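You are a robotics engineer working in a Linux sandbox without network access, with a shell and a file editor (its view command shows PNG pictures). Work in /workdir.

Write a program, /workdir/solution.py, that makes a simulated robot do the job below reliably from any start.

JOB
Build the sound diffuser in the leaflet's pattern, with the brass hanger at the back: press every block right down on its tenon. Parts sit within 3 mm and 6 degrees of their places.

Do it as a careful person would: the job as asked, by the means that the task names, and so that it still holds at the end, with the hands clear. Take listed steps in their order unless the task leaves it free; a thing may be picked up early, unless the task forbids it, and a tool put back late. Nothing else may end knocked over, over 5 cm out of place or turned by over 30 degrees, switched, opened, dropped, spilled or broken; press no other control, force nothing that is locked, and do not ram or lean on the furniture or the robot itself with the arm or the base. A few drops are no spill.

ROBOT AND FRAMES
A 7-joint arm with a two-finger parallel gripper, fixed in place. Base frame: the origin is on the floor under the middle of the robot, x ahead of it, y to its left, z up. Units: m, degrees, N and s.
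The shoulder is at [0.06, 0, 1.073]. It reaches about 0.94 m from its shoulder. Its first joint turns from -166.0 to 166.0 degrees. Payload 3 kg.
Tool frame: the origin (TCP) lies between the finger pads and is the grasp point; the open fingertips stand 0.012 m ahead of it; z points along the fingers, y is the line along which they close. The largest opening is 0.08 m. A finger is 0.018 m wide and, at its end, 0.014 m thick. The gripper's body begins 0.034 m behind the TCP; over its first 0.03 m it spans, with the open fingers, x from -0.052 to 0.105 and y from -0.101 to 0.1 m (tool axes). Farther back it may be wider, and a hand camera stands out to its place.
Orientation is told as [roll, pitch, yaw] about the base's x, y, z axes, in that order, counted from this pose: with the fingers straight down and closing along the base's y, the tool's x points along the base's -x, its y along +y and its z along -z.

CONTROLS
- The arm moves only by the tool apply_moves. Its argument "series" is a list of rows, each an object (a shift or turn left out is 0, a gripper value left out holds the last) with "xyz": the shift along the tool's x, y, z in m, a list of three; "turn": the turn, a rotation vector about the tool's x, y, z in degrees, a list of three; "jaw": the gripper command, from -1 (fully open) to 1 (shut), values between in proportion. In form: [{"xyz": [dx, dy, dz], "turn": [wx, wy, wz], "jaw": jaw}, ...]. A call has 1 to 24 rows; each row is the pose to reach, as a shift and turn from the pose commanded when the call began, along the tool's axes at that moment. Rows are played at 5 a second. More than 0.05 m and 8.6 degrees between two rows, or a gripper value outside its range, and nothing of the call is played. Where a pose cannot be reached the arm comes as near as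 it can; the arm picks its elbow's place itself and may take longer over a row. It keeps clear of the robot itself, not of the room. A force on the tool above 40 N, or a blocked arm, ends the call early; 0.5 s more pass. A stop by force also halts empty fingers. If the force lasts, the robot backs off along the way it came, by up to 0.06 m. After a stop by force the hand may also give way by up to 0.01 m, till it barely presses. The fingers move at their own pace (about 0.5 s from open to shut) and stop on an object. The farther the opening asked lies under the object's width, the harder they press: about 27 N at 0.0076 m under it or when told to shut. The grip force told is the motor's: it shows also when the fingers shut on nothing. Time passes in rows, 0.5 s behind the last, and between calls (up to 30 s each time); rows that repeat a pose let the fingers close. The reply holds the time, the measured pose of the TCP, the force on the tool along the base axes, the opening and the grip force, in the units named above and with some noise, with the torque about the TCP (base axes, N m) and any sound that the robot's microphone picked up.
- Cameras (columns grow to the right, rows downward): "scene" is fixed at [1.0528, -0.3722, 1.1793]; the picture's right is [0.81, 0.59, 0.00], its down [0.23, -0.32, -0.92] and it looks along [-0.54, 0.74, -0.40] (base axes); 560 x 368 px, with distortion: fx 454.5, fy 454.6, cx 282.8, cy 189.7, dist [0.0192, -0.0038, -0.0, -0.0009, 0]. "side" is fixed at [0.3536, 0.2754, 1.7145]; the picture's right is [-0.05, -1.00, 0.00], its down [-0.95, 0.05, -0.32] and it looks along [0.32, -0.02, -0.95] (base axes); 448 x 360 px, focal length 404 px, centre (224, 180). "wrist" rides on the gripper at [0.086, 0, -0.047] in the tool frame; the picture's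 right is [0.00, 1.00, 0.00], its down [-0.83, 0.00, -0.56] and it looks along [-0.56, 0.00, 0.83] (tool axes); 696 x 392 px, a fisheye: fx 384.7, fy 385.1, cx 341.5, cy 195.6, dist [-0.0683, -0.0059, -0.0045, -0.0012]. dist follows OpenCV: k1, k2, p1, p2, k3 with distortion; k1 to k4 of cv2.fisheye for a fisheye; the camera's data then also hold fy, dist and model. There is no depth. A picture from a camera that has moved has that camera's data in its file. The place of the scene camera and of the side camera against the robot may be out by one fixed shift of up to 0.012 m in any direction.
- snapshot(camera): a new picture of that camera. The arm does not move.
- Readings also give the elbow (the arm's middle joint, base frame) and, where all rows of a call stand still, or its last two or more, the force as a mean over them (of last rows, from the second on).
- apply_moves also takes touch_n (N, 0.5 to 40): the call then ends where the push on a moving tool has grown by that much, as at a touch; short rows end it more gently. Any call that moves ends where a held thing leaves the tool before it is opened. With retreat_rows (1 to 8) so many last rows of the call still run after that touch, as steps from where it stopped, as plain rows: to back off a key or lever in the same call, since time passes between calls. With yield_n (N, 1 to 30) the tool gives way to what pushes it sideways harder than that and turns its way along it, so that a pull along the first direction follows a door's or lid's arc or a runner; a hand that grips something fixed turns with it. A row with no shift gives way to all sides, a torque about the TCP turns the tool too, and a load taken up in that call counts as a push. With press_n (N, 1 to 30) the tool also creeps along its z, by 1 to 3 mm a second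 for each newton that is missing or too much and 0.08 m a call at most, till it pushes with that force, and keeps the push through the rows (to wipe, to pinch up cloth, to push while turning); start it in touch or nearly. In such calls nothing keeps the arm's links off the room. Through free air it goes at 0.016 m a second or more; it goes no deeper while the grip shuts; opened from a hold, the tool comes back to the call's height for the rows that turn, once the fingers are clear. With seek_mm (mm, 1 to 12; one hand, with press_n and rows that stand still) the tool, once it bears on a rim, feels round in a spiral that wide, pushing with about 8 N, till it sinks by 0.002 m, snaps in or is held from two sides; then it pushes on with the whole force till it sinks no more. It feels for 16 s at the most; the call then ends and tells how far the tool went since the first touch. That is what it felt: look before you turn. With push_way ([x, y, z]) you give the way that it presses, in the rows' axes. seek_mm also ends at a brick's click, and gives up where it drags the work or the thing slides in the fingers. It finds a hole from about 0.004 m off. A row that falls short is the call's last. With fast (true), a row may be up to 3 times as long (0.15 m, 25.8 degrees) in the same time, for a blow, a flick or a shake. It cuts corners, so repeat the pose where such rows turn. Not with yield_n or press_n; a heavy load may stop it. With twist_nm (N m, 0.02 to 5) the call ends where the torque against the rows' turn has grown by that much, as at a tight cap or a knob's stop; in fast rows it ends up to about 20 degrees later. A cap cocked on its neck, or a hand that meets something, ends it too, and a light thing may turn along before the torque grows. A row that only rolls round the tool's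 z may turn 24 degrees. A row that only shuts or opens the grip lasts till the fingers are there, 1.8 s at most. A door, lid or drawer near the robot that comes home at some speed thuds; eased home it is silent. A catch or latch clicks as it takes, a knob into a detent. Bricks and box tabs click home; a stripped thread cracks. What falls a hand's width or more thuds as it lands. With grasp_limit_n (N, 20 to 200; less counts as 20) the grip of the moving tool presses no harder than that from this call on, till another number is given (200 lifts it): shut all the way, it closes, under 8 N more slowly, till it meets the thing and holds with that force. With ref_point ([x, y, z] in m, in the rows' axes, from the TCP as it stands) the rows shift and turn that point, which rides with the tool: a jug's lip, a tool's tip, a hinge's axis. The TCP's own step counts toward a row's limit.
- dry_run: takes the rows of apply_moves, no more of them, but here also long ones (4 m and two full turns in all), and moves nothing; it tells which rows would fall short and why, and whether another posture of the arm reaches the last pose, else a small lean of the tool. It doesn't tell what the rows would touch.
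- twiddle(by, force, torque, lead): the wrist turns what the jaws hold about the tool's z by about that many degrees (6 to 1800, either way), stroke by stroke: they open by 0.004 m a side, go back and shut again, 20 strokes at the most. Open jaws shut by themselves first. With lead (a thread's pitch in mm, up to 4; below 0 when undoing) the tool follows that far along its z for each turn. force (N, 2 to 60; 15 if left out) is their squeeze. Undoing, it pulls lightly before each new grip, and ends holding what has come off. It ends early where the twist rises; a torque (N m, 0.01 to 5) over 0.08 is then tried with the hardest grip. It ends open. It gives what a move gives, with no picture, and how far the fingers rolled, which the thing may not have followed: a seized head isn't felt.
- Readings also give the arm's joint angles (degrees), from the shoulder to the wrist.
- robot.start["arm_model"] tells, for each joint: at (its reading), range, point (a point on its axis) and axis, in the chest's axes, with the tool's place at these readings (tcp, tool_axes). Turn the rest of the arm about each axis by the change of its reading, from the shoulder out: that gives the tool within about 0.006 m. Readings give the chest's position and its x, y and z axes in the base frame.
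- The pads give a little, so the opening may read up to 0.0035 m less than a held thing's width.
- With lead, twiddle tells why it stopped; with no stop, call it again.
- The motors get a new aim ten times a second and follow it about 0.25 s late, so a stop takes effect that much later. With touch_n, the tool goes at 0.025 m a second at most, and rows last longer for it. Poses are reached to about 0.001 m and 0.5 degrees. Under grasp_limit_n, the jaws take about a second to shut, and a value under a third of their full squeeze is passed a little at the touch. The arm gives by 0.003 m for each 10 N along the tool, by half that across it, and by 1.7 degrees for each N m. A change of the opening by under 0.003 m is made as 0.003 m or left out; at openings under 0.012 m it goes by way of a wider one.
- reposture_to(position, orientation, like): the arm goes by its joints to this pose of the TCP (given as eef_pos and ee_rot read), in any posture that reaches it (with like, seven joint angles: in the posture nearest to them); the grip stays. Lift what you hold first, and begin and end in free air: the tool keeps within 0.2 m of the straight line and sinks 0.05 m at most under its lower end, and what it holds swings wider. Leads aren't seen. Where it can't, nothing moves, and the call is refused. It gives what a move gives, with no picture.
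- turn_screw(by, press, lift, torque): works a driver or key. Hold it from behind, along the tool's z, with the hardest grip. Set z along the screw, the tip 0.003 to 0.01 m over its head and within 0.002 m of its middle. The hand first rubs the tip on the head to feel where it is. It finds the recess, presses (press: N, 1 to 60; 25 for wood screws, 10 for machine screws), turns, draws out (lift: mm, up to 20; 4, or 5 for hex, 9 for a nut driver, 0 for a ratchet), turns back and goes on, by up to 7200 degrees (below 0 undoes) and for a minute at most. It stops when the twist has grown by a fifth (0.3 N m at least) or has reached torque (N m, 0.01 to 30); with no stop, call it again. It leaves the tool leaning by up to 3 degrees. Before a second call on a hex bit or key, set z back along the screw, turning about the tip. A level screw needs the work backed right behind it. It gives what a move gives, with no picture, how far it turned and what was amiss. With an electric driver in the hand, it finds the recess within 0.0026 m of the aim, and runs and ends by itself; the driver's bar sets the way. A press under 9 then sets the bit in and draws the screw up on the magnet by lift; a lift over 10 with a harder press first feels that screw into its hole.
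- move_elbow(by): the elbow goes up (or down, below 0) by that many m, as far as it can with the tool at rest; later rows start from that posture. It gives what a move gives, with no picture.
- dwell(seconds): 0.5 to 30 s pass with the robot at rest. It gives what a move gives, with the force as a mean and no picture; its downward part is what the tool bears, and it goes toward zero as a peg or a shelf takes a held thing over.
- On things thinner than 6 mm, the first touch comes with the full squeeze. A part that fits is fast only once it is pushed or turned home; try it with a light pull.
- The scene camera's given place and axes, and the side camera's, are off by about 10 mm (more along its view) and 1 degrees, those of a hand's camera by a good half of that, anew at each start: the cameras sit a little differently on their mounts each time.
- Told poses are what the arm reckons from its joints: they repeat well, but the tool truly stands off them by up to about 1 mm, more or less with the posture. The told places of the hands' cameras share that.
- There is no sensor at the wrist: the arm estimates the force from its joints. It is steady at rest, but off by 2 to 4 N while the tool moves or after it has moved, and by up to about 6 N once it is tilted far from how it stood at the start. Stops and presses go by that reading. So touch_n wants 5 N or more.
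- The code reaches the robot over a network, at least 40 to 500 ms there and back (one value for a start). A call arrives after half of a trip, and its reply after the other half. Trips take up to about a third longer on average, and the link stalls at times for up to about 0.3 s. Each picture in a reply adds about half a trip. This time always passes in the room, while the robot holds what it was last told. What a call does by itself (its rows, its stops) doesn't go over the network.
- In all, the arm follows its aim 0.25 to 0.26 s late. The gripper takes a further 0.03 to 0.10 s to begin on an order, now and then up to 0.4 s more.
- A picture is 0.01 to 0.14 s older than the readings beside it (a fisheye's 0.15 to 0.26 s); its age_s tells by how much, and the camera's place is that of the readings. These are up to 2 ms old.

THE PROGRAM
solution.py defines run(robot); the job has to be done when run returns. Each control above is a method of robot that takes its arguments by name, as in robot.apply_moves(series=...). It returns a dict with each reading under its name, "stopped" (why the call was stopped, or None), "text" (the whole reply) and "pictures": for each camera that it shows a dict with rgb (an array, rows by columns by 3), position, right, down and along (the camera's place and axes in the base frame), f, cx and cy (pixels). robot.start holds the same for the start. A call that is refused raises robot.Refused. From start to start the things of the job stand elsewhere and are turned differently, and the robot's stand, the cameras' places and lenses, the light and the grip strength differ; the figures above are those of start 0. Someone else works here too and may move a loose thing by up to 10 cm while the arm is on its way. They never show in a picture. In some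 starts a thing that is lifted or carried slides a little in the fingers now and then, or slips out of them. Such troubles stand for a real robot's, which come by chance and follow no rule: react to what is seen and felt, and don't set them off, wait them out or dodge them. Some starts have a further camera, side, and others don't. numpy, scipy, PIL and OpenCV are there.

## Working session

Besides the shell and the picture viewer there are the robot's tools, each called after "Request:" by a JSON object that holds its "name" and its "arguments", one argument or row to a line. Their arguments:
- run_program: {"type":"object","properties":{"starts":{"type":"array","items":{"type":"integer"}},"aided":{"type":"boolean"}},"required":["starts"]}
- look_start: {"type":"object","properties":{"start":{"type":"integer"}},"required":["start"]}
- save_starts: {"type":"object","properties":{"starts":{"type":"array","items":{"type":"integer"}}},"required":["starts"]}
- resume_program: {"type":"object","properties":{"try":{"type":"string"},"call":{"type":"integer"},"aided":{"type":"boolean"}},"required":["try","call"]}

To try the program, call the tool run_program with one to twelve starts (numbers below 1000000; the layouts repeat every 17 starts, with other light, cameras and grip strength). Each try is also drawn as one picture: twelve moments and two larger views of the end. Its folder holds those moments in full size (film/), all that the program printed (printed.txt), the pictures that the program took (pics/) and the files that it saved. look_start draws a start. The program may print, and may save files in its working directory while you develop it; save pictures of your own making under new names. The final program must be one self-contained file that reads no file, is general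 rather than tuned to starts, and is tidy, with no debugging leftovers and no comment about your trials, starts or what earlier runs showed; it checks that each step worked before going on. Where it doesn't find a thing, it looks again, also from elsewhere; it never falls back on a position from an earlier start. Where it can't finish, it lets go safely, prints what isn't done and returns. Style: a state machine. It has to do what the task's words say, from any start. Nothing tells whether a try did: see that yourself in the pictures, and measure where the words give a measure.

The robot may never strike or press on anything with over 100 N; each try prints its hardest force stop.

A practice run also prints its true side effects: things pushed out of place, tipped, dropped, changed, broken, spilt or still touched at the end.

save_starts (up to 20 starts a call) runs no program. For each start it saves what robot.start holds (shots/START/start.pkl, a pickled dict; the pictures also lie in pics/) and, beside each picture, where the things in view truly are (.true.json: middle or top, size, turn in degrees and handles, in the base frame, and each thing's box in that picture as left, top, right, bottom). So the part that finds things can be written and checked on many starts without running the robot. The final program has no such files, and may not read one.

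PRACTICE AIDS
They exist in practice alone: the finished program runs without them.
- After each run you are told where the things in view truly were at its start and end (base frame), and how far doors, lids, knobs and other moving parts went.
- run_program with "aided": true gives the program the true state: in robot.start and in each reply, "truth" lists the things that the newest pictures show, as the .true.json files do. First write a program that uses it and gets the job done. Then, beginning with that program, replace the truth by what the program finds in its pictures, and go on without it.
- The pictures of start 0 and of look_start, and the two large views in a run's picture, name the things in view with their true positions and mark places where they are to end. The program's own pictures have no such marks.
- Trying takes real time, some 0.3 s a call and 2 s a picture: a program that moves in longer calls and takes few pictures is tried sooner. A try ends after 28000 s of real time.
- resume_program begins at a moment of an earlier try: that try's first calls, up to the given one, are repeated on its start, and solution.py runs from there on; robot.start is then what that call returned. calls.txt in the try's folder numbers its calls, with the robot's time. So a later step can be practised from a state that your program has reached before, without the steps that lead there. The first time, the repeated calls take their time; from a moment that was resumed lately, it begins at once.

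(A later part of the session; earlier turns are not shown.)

```bash
cd /workdir; cat p7.py; cat dbg.py; cat build.sh; cat rp.py
```

```text
# ---------------------------------------------------------------------------------------------
# The state machine
# ---------------------------------------------------------------------------------------------

# Views of the work: the spot to the right of and behind the base's middle, the camera's heading
# against the way to the back, its slant off the vertical, and its distance.
SURVEY_VIEWS = [(0, 0, -75, 22, 0.27), (0.26, 0, -60, 25, 0.30), (0.28, -0.03, 0, 5, 0.30), (0.26, 0, 75, 25, 0.30),
                (0, 0, 110, 10, 0.27), (0, 0, 0, 40, 0.30), (0, 0.2, 0, 48, 0.36), (0, 0, 0, 8, 0.25),
                (-0.26, 0, -70, 22, 0.30), (-0.28, -0.03, 0, 10, 0.32), (-0.26, 0, 70, 25, 0.30)]


class State(Enum):
    FIND_BASE = auto()
    SURVEY = auto()
    SEARCH = auto()
    PLAN = auto()
    INSPECT = auto()
    APPROACH = auto()
    GRASP = auto()
    CARRY = auto()
    SET_DOWN = auto()
    INSERT = auto()
    PRESS = auto()
    CHECK = auto()
    GIVE_UP = auto()
    DONE = auto()


class Builder:
    """Each state is the method of its name, which gives the next state."""
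    MAX_SETBACKS, MAX_GRASPS = 30, 80
    GUARD = 8.0

    def __init__(self, robot):
        self.robot = robot
        self.arm = Arm(robot)
        self.chain = self.arm.chain
        self.camera = Camera()
        self.bench = None
        self.move = None       # the move under way
        self.held = None       # its block, in the tool frame, while it is in the hand
        self.target = None     # where that block is to go
        self.cell = None
        self.doubts = []       # places where things weren't as expected
        self.inspected = []
        self.just_searched = False
        self.setbacks = self.grasps = 0
        self.reason = ""

    def run(self, state=State.FIND_BASE):
        while state is not State.DONE:
            if self.setbacks > self.MAX_SETBACKS or self.grasps > self.MAX_GRASPS:
                state = self.fail("too many setbacks")
            try:
                state = getattr(self, state.name.lower())()
            except self.robot.Refused as refusal:
                state = State.DONE if state is State.GIVE_UP else self.fail(f"a call was refused: {refusal}")

    # Helpers

    def fail(self, reason):
        self.reason = reason
        return State.GIVE_UP

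    def setback(self, *places):
        """Notes that a step went wrong, and goes on to look at the places concerned."""
        self.setbacks += 1
        self.doubts += places
        if self.move:
            self.move.setbacks += 1
            self.move.block.setbacks += 1
        if self.held and self.holding():
            return State.CARRY
        self.held = None
        return State.SEARCH

    def holding(self):
        return abs(self.arm.opening - self.move.width + 0.001) < 0.004

    def heading(self):
        return self.chain.split(self.arm.aim)[0]

    def boxes_at(self, tool):
        """The hand, and what it holds with room for that to slide down."""
        if self.held:
            return hand_boxes(tool, self.move.width) + [self.held.carried_by(tool).raised(slide) for slide in (0, -0.015)]
        return hand_boxes(tool, MAX_OPENING)

    def obstacles(self):
        bench = self.bench
        return bench.fixtures() + bench.tenons() + bench.loose + ([] if self.held else [bench.ceiling()])

    def above(self, tool):
        return self.bench.clear_above(tool, self.boxes_at, self.obstacles())

    def travel(self, *ends):
        """Takes the hand and what it holds to the first of the poses that has a clear way. Tells whether it did."""
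        routes = (self.bench.route(self.arm.aim, end, self.arm.joints, self.boxes_at, self.obstacles()) for end in ends)
        route = next(filter(None, routes), None)
        if route is None or not self.arm.go(*route):
            return False
        self.arm.raise_elbow()
        return True

    def look(self):
        return View(self.arm.picture(), self.camera, self.arm.pose, self.arm.opening)

    def look_from(self, requests):
        """Pictures for the (target, heading, slant, distance) that the arm can get to, with open fingers."""
        self.arm.go(self.above(self.arm.aim))
        self.arm.set_jaws(MAX_OPENING)
        poses = [self.bench.viewpoint(*request) for request in requests]
        return [self.look() for pose in poses if pose and self.travel(pose)]

    def look_all_over(self, attempt):
        """The survey's pictures, from other places at each attempt."""
        base, back = self.bench.base, heading_of(self.bench.base.axes[:, 1])
        wider, turned = ((1.0, 0), (1.4, 30), (0.6, -30))[attempt]
        return self.look_from([(base.to_world([u * wider, v, 0]), back + heading + turned, slant, distance + 0.02 * attempt)
                               for u, v, heading, slant, distance in SURVEY_VIEWS])

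    def take_stock(self, views):
        """Keeps the loose blocks that the views bear out or don't show, and looks for the rest."""
        bench = self.bench
        for block in list(bench.loose):
            others = bench.assembly() + bench.others(block)
            if colour_share(block, views, others)[1] >= 20:
                settled = settle(block, views, others)
                before, after = evidence(block, views, others), evidence(settled, views, others)
                if max(before, after) < 0.42:
                    bench.loose.remove(block)
                elif after > before + 0.1:
                    block.move_to(settled)
        bench.loose += find_blocks(views, bench.base, bench.ground, bench.assembly()[1:] + bench.loose, bench.furniture())
        for block in bench.loose:
            read_ends(block, views, bench.assembly() + bench.others(block))

    def measure_held(self, view):
        others = self.bench.assembly() + self.bench.loose
        held = fit_in_hand(self.held, view, others)
        if held:
            block = held.carried_by(view.tool)
            read_ends(block, [view], others)
            self.held = block.carried_by(view.tool.inverse())
        return held is not None

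    def let_go(self, opening):
        """Opens the fingers, and gives the block where it was left."""
        block = self.held.carried_by(self.arm.pose)
        self.arm.set_jaws(opening)
        self.held = None
        return block

    # States

    def find_base(self):
        scene = self.robot.start["pictures"]["scene"]
        hint = scene["position"] + scene["along"] * (BENCH_HEIGHTS.mean() - scene["position"][2]) / scene["along"][2]
        for radius, aside in itertools.product((0.5, 0.4, 0.6), (0, -20, 20, -45, 45)):
            bearing = self.chain.bearing(hint) + aside
            self.arm.go(Pose(self.chain.shoulder + towards(bearing) * radius, tool_axes(bearing, 8)))
            base = spot_base(self.look())
            if base:
                self.bench = Bench(self.chain, base)
                return State.SURVEY
        return self.fail("the base wasn't found")

    def survey(self):
        bench, views = self.bench, []
        for attempt in range(3):
            views += self.look_all_over(attempt)
            base = calibrate(self.camera, bench.base, views)
            leaflet = base and find_leaflet(views, base)
            if not leaflet:
                continue
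            bench.base, bench.leaflet = base, leaflet
            self.take_stock(views)
            bench.pattern = read_pattern(views, leaflet, bench.loose) or {}
            if bench.pattern:
                bench.ground = Ground(views, bench.base, bench.assembly() + bench.loose)
                return State.SEARCH if bench.lacking() else State.PLAN
        return self.fail("the base couldn't be measured or the leaflet couldn't be read")

    def search(self):
        bench = self.bench
        places = []
        for place in self.doubts:
            if all(np.linalg.norm((place - other)[:2]) > 0.1 for other in places):
                places.append(np.r_[place[:2], bench.base.origin[2]])
        self.doubts, self.move, self.just_searched = [], None, True
        views = self.look_from([(place, self.chain.bearing(place) + turned + 15 * (self.setbacks % 3 - 1), slant, 0.3)
                                for place in places for turned, slant in ((-70, 25), (0, 10), (0, 35), (80, 25))])
        for attempt in range(4):
            if views:
                self.take_stock(views)
            if attempt == 3 or views and not bench.lacking():
                return State.PLAN
            views += self.look_all_over(attempt)

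    def plan(self):
        bench = self.bench
        if not bench.due_cells():
            return State.CHECK
        if self.block_to_inspect():
            return State.INSPECT
        self.move = bench.next_move(self.heading())
        if self.move:
            return State.APPROACH
        if self.just_searched:
            return self.fail("no block of the next step can be found and taken up")
        return self.setback()

    def block_to_inspect(self):
        colour = self.bench.pattern[self.bench.due_cells()[0]]
        return next((block for block in self.bench.loose if block.colour == colour and not block.upright()
                     and not block.ends_known and block not in self.inspected), None)

    def inspect(self):
        """Looks at a lying block's ends for the mortise."""
        bench, block = self.bench, self.block_to_inspect()
        self.inspected.append(block)
        others = bench.assembly() + bench.others(block)
        ends = [(block.to_world(UP * end * block.half[2]), heading_of(-end * block.axes[:, 2])) for end in (-1, 1)]
        for face, heading in sorted(ends, key=lambda end: abs(wrap(end[1] - self.chain.bearing(block.origin)))):
            pose = not block.ends_known and bench.viewpoint(face, heading, 48, 0.28, others + [bench.leaflet])
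            if pose and self.travel(pose):
                view = self.look()
                if evidence(block, [view], others) > 0.35:
                    read_ends(block, [view], others)
        return State.PLAN

    def approach(self):
        """Goes over the block, and checks that it and its neighbours are where they were."""
        bench, move, block = self.bench, self.move, self.move.block
        poses = [self.above(move.tool.moved(-back * move.tool.axes[:, 2])) for back in (0.07, 0.03, 0)]
        if not self.travel(*sorted(poses, key=lambda pose: self.chain.posture(pose) is None)):
            return self.setback(block.origin)
        self.arm.set_jaws(MAX_OPENING)
        view = self.look()
        others = bench.assembly() + bench.others(block)
        seen = fit(block, outline_of(others, 14), [view], freedom_of(0.005, 0.005, yaw=6))
        if evidence(seen, [view], others) < (0.2 if self.just_searched else 0.35):
            return self.setback(block.origin)
        for other in [] if self.just_searched else bench.others(block):
            share, count = colour_share(other, [view], bench.assembly() + bench.others(other))
            if count >= 12 and share < 0.5:
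                return self.setback(other.origin)
        self.just_searched = False
        block.move_to(seen)
        if read_ends(block, [view], others):
            return State.PLAN
        room = gaps(hand_boxes(move.tool, move.opening), bench.fixtures() + bench.others(block),
                    bench.RISE * way_up(move.tool)).min()
        return State.GRASP if room > 0.001 else State.PLAN

    def grasp(self):
        move, arm = self.move, self.arm
        self.grasps += 1
        arm.set_jaws(move.opening)
        if not (self.travel(self.above(move.tool)) and arm.go(move.tool, touch_n=self.GUARD)):
            return self.setback(move.block.origin)
        arm.set_jaws(0.0)
        if not self.holding():
            arm.set_jaws(move.opening)
            return self.setback(move.block.origin)
        self.held = move.held().moved(-move.tool.to_local(arm.pose.origin) * [1, 0, 1])
        self.bench.loose.remove(move.block)
        return State.CARRY

    def carry(self):
        """Lifts the block, sees how it sits in the hand, and takes it to where it is to go."""
        bench, move = self.bench, self.move
        self.arm.go(self.above(self.arm.aim))
        if not self.holding():
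            return self.setback(self.arm.pose.origin)
        seen = self.measure_held(self.look())
        self.cell = self.target = None
        if move.purpose is Purpose.MOUNT and seen and move.setbacks < 2:
            ways = [way for way in bench.mountings(self.held, self.heading(), bench.loose, 0.001) if not way[3]]
            if ways:
                _, self.cell, self.target, _ = ways[0]
        for purpose, gap in itertools.product((move.purpose, Purpose.PARK), (bench.LEAST_GAP, 0.0)):
            self.target = self.target or bench.resting_place(replace(move, purpose=purpose), self.held, gap)
        self.target = self.target or move.block
        self.held.setbacks += self.target is move.block or move.purpose is Purpose.MOUNT and not self.cell
        if not self.travel(self.above(self.target @ self.held.inverse())) or not self.holding():
            return self.setback(self.arm.pose.origin)
        return State.INSERT if self.cell else State.SET_DOWN

    def set_down(self):
        arm = self.arm
        self.measure_held(self.look())
        goal = self.target @ self.held.inverse()
        arm.go(goal.raised(arm.aim.origin[2] - goal.origin[2]))
        if self.holding() and arm.go(goal.raised(0.005), touch_n=self.GUARD):
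            arm.go(goal.raised(-0.009), step=0.002, touch_n=6)
        if not (self.holding() and arm.stopped and arm.miss(goal)[0] < 0.007):
            self.move.keep_clear += (self.target,)
            return self.setback(goal.origin)
        block = self.let_go(self.move.opening)
        self.bench.loose.append(block.moved(UP * (self.target.origin[2] - block.origin[2]), block.lean()))
        arm.go(self.above(arm.aim))
        return State.PLAN

    def insert(self):
        """Lines the block up with its tenon and pushes it on."""
        bench, arm = self.bench, self.arm
        quarter = 90 * round(heading_of(self.target.axes[:, 0] @ bench.base.axes) / 90)
        for _ in range(3):
            view = self.look()
            if not self.measure_held(view):
                return self.setback(arm.pose.origin)
            bench.refit_base([view], bench.loose + [self.held.carried_by(view.tool)])
            self.target = bench.seated(self.cell).moved(rotation=UP * quarter)
            goal = self.target @ self.held.inverse()
            over = self.above(goal)
            shift, angle = np.linalg.norm((over.origin - arm.pose.origin)[:2]), arm.miss(over)[1]
            arm.go(over)
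            if shift < 0.003 and angle < 2:
                break
        ready = goal.raised(TENON_HEIGHT + 0.004)
        if not (self.holding() and arm.go(ready, touch_n=self.GUARD)):
            return self.setback(goal.origin)
        arm.snaps = 0

        def proud():
            return arm.pose.origin[2] - goal.origin[2]

        arm.go(goal, step=0.001, touch_n=12)
        if self.holding() and proud() > TENON_HEIGHT - 0.005:
            arm.play([arm.aim] * 3, press_n=14, seek_mm=4, push_way=(-UP @ arm.aim.axes).tolist())
        if not self.holding() or proud() > TENON_HEIGHT - 0.005:
            return self.setback(goal.origin)
        self.let_go(RELEASE_OPENING)
        return State.PRESS

    def press(self):
        """Presses the block home with the shut fingers."""
        arm = self.arm
        top = self.target.to_world(UP * self.target.half[2])
        touching = Pose(top + UP * FINGERTIP, tool_axes(self.heading(), self.chain.split(arm.aim)[1][1]))
        arm.go(arm.aim.raised(touching.origin[2] + 0.018 - arm.aim.origin[2]))
        arm.set_jaws(0.0)
        for force in (22, 30):
            arm.go(touching.raised(0.013))
            arm.go(touching.raised(-0.014), step=0.0012, touch_n=force)
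            proud = arm.pose.origin[2] - touching.origin[2]
            if arm.snaps:
                break
        arm.go(self.above(touching))
        if abs(proud) > (0.005 if arm.snaps else 0.002):
            return self.setback(top)
        self.bench.mounted.append(self.cell)
        self.move = None
        return State.PLAN

    def check(self):
        """Looks the diffuser over from above, which also leaves the hand clear of it."""
        bench = self.bench
        back = heading_of(bench.base.axes[:, 1])
        views = self.look_from([(bench.base.origin, back + turned, 3, 0.34) for turned in (-60, 60, 0)])
        bench.refit_base(views, [])
        boxes = bench.assembly()
        missing = [cell for cell, block in zip(bench.mounted, boxes[1:])
                   if colour_share(block, views, [box for box in boxes if box is not block])[0] < 0.5]
        if missing:
            bench.mounted = [cell for cell in bench.mounted if cell not in missing]
            return self.setback(bench.base.origin)
        print("The diffuser is built: all 16 blocks are pressed home.")
        return State.DONE

    def give_up(self):
        if self.held:
            goal = self.move.block @ self.held.inverse()
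            self.travel(self.above(goal))
            self.arm.go(self.arm.aim.raised(goal.origin[2] - self.arm.aim.origin[2]), touch_n=self.GUARD)
            self.let_go(self.move.opening)
        if self.bench:
            self.arm.go(self.above(self.arm.aim).raised(0.05))
        free = self.bench and [f"{colour} at row {row + 1}, column {column + 1}" for (row, column), colour
                               in self.bench.pattern.items() if (row, column) not in self.bench.mounted]
        print(f"Stopped, as {self.reason}. Not mounted: {'; '.join(free) if free else 'all blocks'}.")
        return State.DONE


def run(robot):
    Builder(robot).run()


# ======== development tail ========
import pickle, time, traceback
_LOG = []
def log(*a):
    _LOG.append(' '.join(str(x) for x in a))
    if _ECHO: print(_LOG[-1])
_ECHO = False
def mm(v, d=1): return '[' + ' '.join('%.*f' % (d, x) for x in np.ravel(v) * 1000) + ']'
def dg(v, d=1): return '[' + ' '.join('%.*f' % (d, x) for x in np.ravel(v)) + ']'
class Recorder:
    def __init__(s, robot):
        s.robot, s.start, s.Refused, s.rec, s.truth, s.n = robot, robot.start, robot.Refused, [], None, 0
    def __getattr__(s, name):
        def call(**kw):
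            r = getattr(s.robot, name)(**kw); s.n += 1
            keep = dict(r)
            if r.get('pictures'):
                keep['pictures'] = {k: dict(p, rgb=cv2.imencode('.png', p['rgb'])[1]) for k, p in r['pictures'].items()}
            s.rec.append((name, kw, keep))
            if r.get('truth'): s.truth = r['truth']
            if name != 'snapshot':
                opts = {k: v for k, v in kw.items() if k not in ('series', 'push_way')}
                heard = [l for l in r['text'].split('\n') if l.startswith('heard')]
                if r['stopped'] or heard or (opts and name != 'move_elbow' and opts != {'touch_n': 8.0}):
                    log('     call', s.n, name, opts, 'z%.4f' % r['eef_pos'][2], 'F', dg(r['force']), 'w%.4f' % r['gripper_width'], (r['stopped'] or '').replace('the force on the tool changed by as much as was asked; the commanded pose now lies on the row\'s line, as far along as the tool got', 'touch')[:150], *heard)
            return r
        return call
import io, zlib, os
_STATES = []
class _Pk(pickle.Pickler):
    def persistent_id(s, o):
        if isinstance(o, Recorder): return ('robot',)
        if isinstance(o, Enum): return ('enum', type(o).__name__, o.name)
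        if isinstance(o, type) and globals().get(o.__name__) is o and o.__module__ == Builder.__module__: return ('cls', o.__name__)
class _Un(pickle.Unpickler):
    def persistent_load(s, p):
        return s.robot if p[0] == 'robot' else globals()[p[1]][p[2]] if p[0] == 'enum' else globals()[p[1]]
def freeze(b):
    f = io.BytesIO(); _Pk(f).dump(b); return zlib.compress(f.getvalue(), 1)
def unfreeze(data, robot):
    u = _Un(io.BytesIO(zlib.decompress(data))); u.robot = robot; b = u.load()
    if 'arm_model' in robot.start:
        for k, v in vars(Builder(robot)).items(): vars(b).setdefault(k, v)
    return b
def _wrap(name):
    f = getattr(Builder, name)
    def g(s):
        _STATES.append((s.robot.n, name, freeze(s)))
        t = time.time(); nxt = f(s); B = s.bench; x = ''
        uv = lambda p: mm(B.base.to_local(p), 0)
        if name == 'plan' and nxt is State.APPROACH:
            m = s.move; h, l = s.chain.split(m.tool); x = '%s %s%s %s h%d p%d cost%.1f' % (m.purpose.name, m.block.colour, '' if m.block.upright() else '_', uv(m.block.origin), h, l[1], m.cost)
        if name == 'carry' and s.held: x = 'to %s %s' % (s.cell, uv(s.target.origin))
        if name in ('survey', 'search') and B: x = 'lacking %s ' % B.lacking() + ' '.join(b.colour[0] + ('' if b.upright() else '_') + ('' if b.ends_known else '?') + uv(b.origin) + ('L%d' % np.linalg.norm(b.lean()) if np.linalg.norm(b.lean()) > 3 else '') for b in B.loose)
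        if name == 'survey': x += ' cam %s %s cast %s' % (mm(s.camera.mount.origin), dg(turn_between(np.eye(3), s.camera.mount.axes)), dg(s.camera.cast, 2))
        log('%s>%s #%d %.0fs q%s' % (name.upper(), nxt.name, s.robot.n, time.time() - t, dg(s.arm.joints[2:6], 0)), x)
        return nxt
    setattr(Builder, name, g)
for _s in State:
    if _s is not State.DONE: _wrap(_s.name.lower())
def _spy(owner, name, say):
    f = getattr(owner, name) if owner else globals()[name]
    def g(*a, **k):
        before = say(None, *a) ; r = f(*a, **k); t = say((before, r), *a)
        if t: log('   ', t)
        return r
    setattr(owner, name, g) if owner else globals().__setitem__(name, g)
_spy(None, 'fit_in_hand', lambda r, held, view, others: r and ('hand ' + ('NONE' if r[1] is None else '%s d%s rot%s ev%.2f' % (mm(r[1].origin), mm(r[1].origin - held.origin), dg(turn_between(held.axes, r[1].axes)), evidence(r[1].carried_by(view.tool), [view], others)))))
_spy(Bench, 'refit_base', lambda r, B, *a: B.base if r is None else 'base d%s yaw%.2f sup%.2f' % (mm(r[0].to_local(B.base.origin)[:2]), turn_between(r[0].axes, B.base.axes)[2], r[1]))
_spy(Bench, 'route', lambda r, *a: r and r[1] is None and 'NO ROUTE')
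_spy(Builder, 'setback', lambda r, s, *a: r and 'SETBACK %d at line %s' % (s.setbacks, traceback.extract_stack()[-3].name + str(traceback.extract_stack()[-3].lineno)))
def run(robot):
    rec = Recorder(robot); t = time.time()
    if 'RESUME' in globals():
        n, name, data = [s for s in pickle.load(open('/workdir/runs/%s/states.pkl' % RESUME[0], 'rb')) if s[0] == RESUME[1]][RESUME[2] if len(RESUME) > 2 else -1]
        rec.start = dict(pickle.load(open('/workdir/runs/%s/rec.pkl' % RESUME[0], 'rb'))[0]); b = unfreeze(data, rec); first = State[name.upper()]
    else: b = Builder(rec); first = State.FIND_BASE
    try: SCRIPT(b) if 'SCRIPT' in globals() else b.run(first)
    except Exception:
        log(traceback.format_exc()); print(traceback.format_exc()[-600:])
    print('mounted', b.bench and len(b.bench.mounted), 'setbacks', b.setbacks, 'grasps', b.grasps, 'calls', rec.n, 'real %.0f' % (time.time() - t))
    pickle.dump(_STATES, open('states.pkl', 'wb'))
    open('log.txt', 'w').write('\n'.join(_LOG) + '\n')
    pickle.dump((dict(rec.start), rec.rec), open('rec.pkl', 'wb'))
#!/bin/sh
# build.sh [final | extra.py]
cd /workdir; if [ "$1" = final ]; then cat p[0-9].py > solution.py; else cat p[0-9].py dbg.py $1 > solution.py; fi; python3 -m py_compile solution.py && wc -l solution.py
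# offline replay: exec this; b = thaw('008_start0', call, 'state')
exec(open('/workdir/dev.py').read())
exec(compile(open('/workdir/dbg.py').read(),'/workdir/dbg.py','exec'),globals())
_ECHO=True
class Diverged(BaseException): pass
class Replay:
    class Refused(Exception): pass
    def __init__(s,run,n=0,strict=True): s.start,s.rec=load(run); s.i=n; s.strict=strict
    def __getattr__(s,name):
        if name.startswith('_'): raise AttributeError(name)
        def call(**kw):
            if s.i>=min(len(s.rec),int(os.environ.get("UPTO",10**6))): raise Diverged('end')
            n,k,r=s.rec[s.i]
            if n!=name or s.strict and 'series' in kw and (np.abs(np.array(kw['series'][-1]['xyz'])-k['series'][-1]['xyz']).max()>.003): raise Diverged(f'call {s.i+1}: {name} vs {n}')
            s.i+=1; return reply(r)
        return call
def reply(r):
    r=dict(r)
    if r.get('pictures'): r['pictures']={k:dict(p,rgb=cv2.imdecode(p['rgb'],1)) for k,p in r['pictures'].items()}
    return r
_RUNS={}
def rundir(run): return glob.glob(f'/workdir/runs/{run}*')[0]
def load(run):
    if run not in _RUNS: _RUNS[run]=pickle.load(open(rundir(run)+'/rec.pkl','rb'))
    return _RUNS[run]
def states(run): return pickle.load(open(rundir(run)+'/states.pkl','rb'))
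def thaw(run,call,state,strict=True):
    "the builder at the start of that state, the last one begun at or before call"
    n,name,data=[s for s in states(run) if s[0]<=call and s[1]==state][-1]
    rec=Recorder(Replay(run,n,strict)); rec.n=n
    return unfreeze(data,rec)
def step(b,state):
    try: return getattr(b,state)()
    except Diverged as e: print('diverged',e)
def pose_of(r): return Pose(np.array(r['eef_pos']),Rotation.from_euler('xyz',r['ee_rot'],degrees=True).as_matrix()@FINGERS_DOWN)
def view_at(run,call,camera):
    rec=load(run)[1]; r=next(x[2] for x in rec[call-1::-1] if x[0]!='snapshot')
    return View(reply(rec[call-1][2])['pictures']['wrist'],camera,pose_of(r),r['gripper_width'])
def snaps(run,a=0,b=10**6): return [i for i,x in enumerate(load(run)[1],1) if x[0]=='snapshot' and a<i<=b]
```

```bash
cd /workdir; sed -n 120,140p runs/014_start0/log.txt | cut -c1-220; ls runs/014_start0 runs/014_start0/film; sed -n 1730,1740p solution.py; sed -n 270,282p runs/014_start0/calls.txt | cut -c1-200
```

```text
PRESS>PLAN #256 8s q[-2 118 2 41] 
PLAN>APPROACH #256 1s q[-2 118 2 41] PARK orange [-244 78 35] h40 p0 cost0.0
APPROACH>GRASP #259 5s q[15 80 -12 57] 
GRASP>CARRY #263 6s q[14 79 -13 52] 
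    hand [-0.8 -0.0 27.2] d[-0.8 -0.0 -0.8] rot[0.4 0.2 0.1] ev0.80
CARRY>SET_DOWN #266 10s q[9 85 -7 52] to None [200 -50 34]
    hand [-0.8 -0.1 27.4] d[-0.0 -0.1 0.1] rot[0.0 -0.1 0.1] ev0.81
     call 270 apply_moves {'touch_n': 6} z0.8303 F [-1.2 -0.8 1.4] w0.0447 stopped in row 5: touch
SET_DOWN>PLAN #272 10s q[9 85 -7 54] 
PLAN>APPROACH #272 1s q[9 85 -7 54] MOUNT teal [-166 78 10] h47 p0 cost0.5
APPROACH>GRASP #275 4s q[14 80 -11 57] 
    SETBACK 1 at line grasp1736
GRASP>SEARCH #280 7s q[12 78 -12 49] 
SEARCH>PLAN #292 21s q[10 77 -9 67] lacking [] c[-167 -2 23] c[-166 -82 21] c[-245 -82 22] c[-244 -1 22] o[-322 -1 35] t[-323 -82 9] o[-450 -139 27] o[259 -173 26] o[200 -50 34] t[-240 58 9]
PLAN>APPROACH #292 1s q[10 77 -9 67] MOUNT teal [-240 58 9] h44 p12 cost0.5
APPROACH>GRASP #295 8s q[1 60 0 78] 
GRASP>CARRY #299 7s q[2 67 -1 66] 
    hand [-1.5 0.2 7.4] d[0.5 0.2 -1.8] rot[-0.1 0.2 0.1] ev0.70
CARRY>INSERT #302 8s q[-4 65 -1 73] to (1, 3) [72 24 27]
    hand [-1.4 0.2 7.5] d[0.1 -0.0 0.1] rot[-0.1 0.0 -0.0] ev0.73
    base d[-0.7 -1.8] yaw0.48 sup0.88
runs/014_start0:
calls.txt
film
film.png
log.txt
pics
printed.txt
rec.pkl
solution.py
states.pkl

runs/014_start0/film:
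00_0s.png
01_42s.png
02_85s.png
03_133s.png
04_169s.png
05_251s.png
06_314s.png
07_434s.png
08_539s.png
09_745s.png
10_876s.png
11_983s.png
        arm.set_jaws(move.opening)
        if not (self.travel(self.above(move.tool)) and arm.go(move.tool, touch_n=self.GUARD)):
            return self.setback(move.block.origin)
        arm.set_jaws(0.0)
        if not self.holding():
            arm.set_jaws(move.opening)
            return self.setback(move.block.origin)
        self.held = move.held().moved(-move.tool.to_local(arm.pose.origin) * [1, 0, 1])
        self.bench.loose.remove(move.block)
        return State.CARRY

270 505.7 s apply_moves
271 506.7 s apply_moves
272 507.8 s apply_moves
273 511.9 s apply_moves
274 512.9 s apply_moves
275 512.9 s snapshot
276 514.0 s apply_moves
277 515.4 s apply_moves
278 520.2 s apply_moves
279 521.2 s apply_moves
280 522.4 s apply_moves
281 523.8 s apply_moves
282 524.8 s apply_moves
```

```bash
cd /workdir; sed -n 1,14p runs/014_start16/log.txt | cut -c1-260; sed -n 136,146p runs/014_start13/log.txt | cut -c1-260; cat dev.py
```

```text
FIND_BASE>SURVEY #2 4s q[7 121 0 71] 
SURVEY>PLAN #32 78s q[30 123 -8 51] lacking [] o[166 -80 35] c[-166 -0 23] c[-166 -80 22] t[166 80 10] o[244 -80 35] b[166 0 -3] c[-244 -80 23] o[-244 80 35] c[-244 -0 23] t[-166 80 10] o[-322 -0 35] b[245 89 -3] t[244 0 10] t_?[-321 -98 5] b[322 -80 -2] b[322
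PLAN>APPROACH #32 2s q[30 123 -8 51] MOUNT black [322 -0 -2] h-49 p0 cost0.0
APPROACH>GRASP #36 15s q[-3 94 2 50] 
GRASP>CARRY #40 6s q[-3 92 2 39] 
    hand [0.3 0.5 1.5] d[0.4 0.5 -0.4] rot[-0.4 -0.2 0.1] ev0.69
CARRY>INSERT #43 9s q[0 105 -0 40] to (0, 3) [72 72 15]
    hand [0.4 0.5 1.6] d[0.1 0.0 0.0] rot[0.0 0.2 0.0] ev0.66
    base d[0.5 0.2] yaw-0.04 sup0.97
     call 46 apply_moves {'touch_n': 8.0} z0.8161 F [0.2 0.3 -0.8] w0.0000 stopped in row 1: the held thing left the tool; the commanded pose is now the measured one
    SETBACK 1 at line insert1794
INSERT>SEARCH #46 5s q[0 105 -0 39] 
SEARCH>PLAN #57 19s q[17 104 -10 57] lacking [] o[166 -80 35] c[-167 -1 23] c[-167 -81 22] t[165 80 10] o[244 -80 35] b[165 0 -3] c[-244 -81 23] o[-245 79 35] c[-245 -1 23] t[-167 79 10] o[-323 -1 35] b[244 89 -3] t[243 0 10] t_?[-322 -98 5] b[321 -80 -2] b[73
PLAN>APPROACH #57 0s q[17 104 -10 57] PARK teal [165 80 10] h138 p0 cost0.0
    hand [-0.6 0.3 3.8] d[-0.1 0.2 -0.1] rot[-0.2 -0.2 0.0] ev0.78
     call 317 apply_moves {'touch_n': 6} z0.7669 F [0.9 -1.1 1.1] w0.0448 stopped in row 4: touch
SET_DOWN>PLAN #319 10s q[-1 93 -1 49] 
PLAN>APPROACH #319 0s q[-1 93 -1 49] PREPARE teal_ [470 61 -4] h135 p-34 cost1.2
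APPROACH>GRASP #322 4s q[10 46 16 96] 
GRASP>CARRY #326 7s q[10 49 15 85] 
    SETBACK 3 at line carry1746
CARRY>SEARCH #327 1s q[8 52 17 87] 
     call 328 apply_moves {} z0.8118 F [0.7 0.1 -3.0] w0.0000 stopped in row 1: the held thing left the tool; the commanded pose is now the measured one
SEARCH>PLAN #339 24s q[-2 91 -1 61] lacking [] c[-167 -80 23] c[-167 -0 23] o[243 -80 35] c[-245 -0 23] o_?[-328 20 5] o[399 -80 26] c[322 61 22] o[-430 -130 26] t_?[501 63 -4]
PLAN>INSPECT #339 0s q[-2 91 -1 61] 
import pickle,json,glob,os,sys,time
for _p in sorted(glob.glob('/workdir/p[0-9].py')): exec(compile(open(_p).read(),_p,'exec'),globals())
np.set_printoptions(precision=4,suppress=True,linewidth=170)
def survey(n,run='006'):
    f=glob.glob(f'/workdir/runs/*_start{n}/survey.pkl')[0]
    d=pickle.load(open(f,'rb')); cam=Camera()
    views=[View(p,cam,Pose(o,a),op) for p,o,a,op in d['rec']]
    c=f'/tmp/cal{n}.pkl'
    if not os.path.exists(c):
        base,miss=calibrate(cam,Pose(*d['base']),views); pickle.dump((base.origin,base.axes,cam.mount.origin,cam.mount.axes,cam.cast),open(c,'wb'))
    a,b,c,e,cam.cast=pickle.load(open(c,'rb')); cam.mount=Pose(c,e)
    return d['start'],cam,views,Pose(a,b)
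def things(n):
    seen=[]
    for f in glob.glob(f'/workdir/shots/{n%17}/pics/000_*.true.json'):
        for t in json.load(open(f))['things']:
            if not any(np.allclose(t['centre'],s['centre'],atol=.003) for s in seen): seen.append(t)
    return seen
def truth_blocks(n,views=None):
    out=[]
    for t in things(n):
        col=t['name'].split()[0]
        if col not in HEIGHTS: continue
        if t['tilt']<20: out.append(Block.of(col,t['centre'],turn(UP*t['yaw'])))
        else:
            c=[Block.of(col,t['centre'],turn(UP*(t['yaw']+k))@turn([0,90,0])) for k in (0,90)]
            if views:
                e=lambda b,v:(lambda p,d,o:(p[v.sees(p)],d[v.sees(p)],np.ones(v.sees(p).sum())))(*box_edges(b,v,8))
                s=[support(b,e,views)[0] for b in c]; c=[c[int(np.argmax(s))]]
            out.append(c[0])
    return out
def draw(view,boxes,scale=1,col=(255,255,0)):
    im=cv2.resize(np.clip(view.image,0,255).astype(np.uint8),None,fx=scale,fy=scale,interpolation=cv2.INTER_CUBIC)
    for b in boxes:
        p,_,_=box_edges(b,view,14); p=p[view.sees(p,[o for o in boxes if o is not b])]
        for x,y in (view.project(p)+.5)*scale-.5: cv2.circle(im,(int(round(x)),int(round(y))),0 if scale<1.5 else 1,col,-1)
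    return im
def save(name,ims,cols=3,scale=1):
    h=max(i.shape[0] for i in ims);w=max(i.shape[1] for i in ims);rows=-(-len(ims)//cols)
    S=np.zeros((rows*h,cols*w,3),np.uint8)
    for k,i in enumerate(ims): S[k//cols*h:k//cols*h+i.shape[0],k%cols*w:k%cols*w+i.shape[1]]=i
    if scale!=1:S=cv2.resize(S,None,fx=scale,fy=scale,interpolation=cv2.INTER_AREA if scale<1 else cv2.INTER_CUBIC)
    cv2.imwrite('/workdir/v/'+name+'.png',S[...,::-1])
def scatter(groups,xr,yr,size=600,tick=.25):
    im=np.full((size,size,3),255,np.uint8)
    X=lambda x:((x-xr[0])/(xr[1]-xr[0])*size).astype(int); Y=lambda y:(size-(y-yr[0])/(yr[1]-yr[0])*size).astype(int)
    for x in np.arange(np.ceil(xr[0]/tick)*tick,xr[1],tick): cv2.line(im,(X(x),0),(X(x),size),(220,220,220)); cv2.putText(im,'%.2f'%x,(X(x),size-4),0,.35,(0,0,0))
    for y in np.arange(np.ceil(yr[0]/tick)*tick,yr[1],tick): cv2.line(im,(0,Y(y)),(size,Y(y)),(220,220,220)); cv2.putText(im,'%.2f'%y,(2,Y(y)),0,.35,(0,0,0))
    for x,y,c in groups:
        a,b=X(x),Y(y); ok=(a>=0)&(a<size)&(b>=0)&(b<size); im[b[ok],a[ok]]=c
    return im
def found(n): return [Block.of(c,o,a) for c,o,a in pickle.load(open(f'/tmp/blocks{n}.pkl','rb'))]
def bench_of(n):
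    st,cam,views,base=survey(n); F=found(n); B=Bench(Chain(st),base)
    o,a,h,B.pattern=pickle.load(open(f'/tmp/leaf{n}.pkl','rb')); B.leaflet=Box(o,a,h); B.loose=F
    B.ground=Ground(views,base,F+[base_box(base)]); return B
def uv(B,p): return '(%d,%d)'%tuple(B.base.to_local(p)[:2]*1000)
def crop(v,im,p,r=90):
    x,y=np.clip(v.project(p),0,v.size).astype(int)*2; im=np.pad(im,((2*r,2*r),(2*r,2*r),(0,0))); return im[y:y+4*r,x:x+4*r]
```

```bash
cd /workdir; ./build.sh
```

```text
1944 solution.py
```

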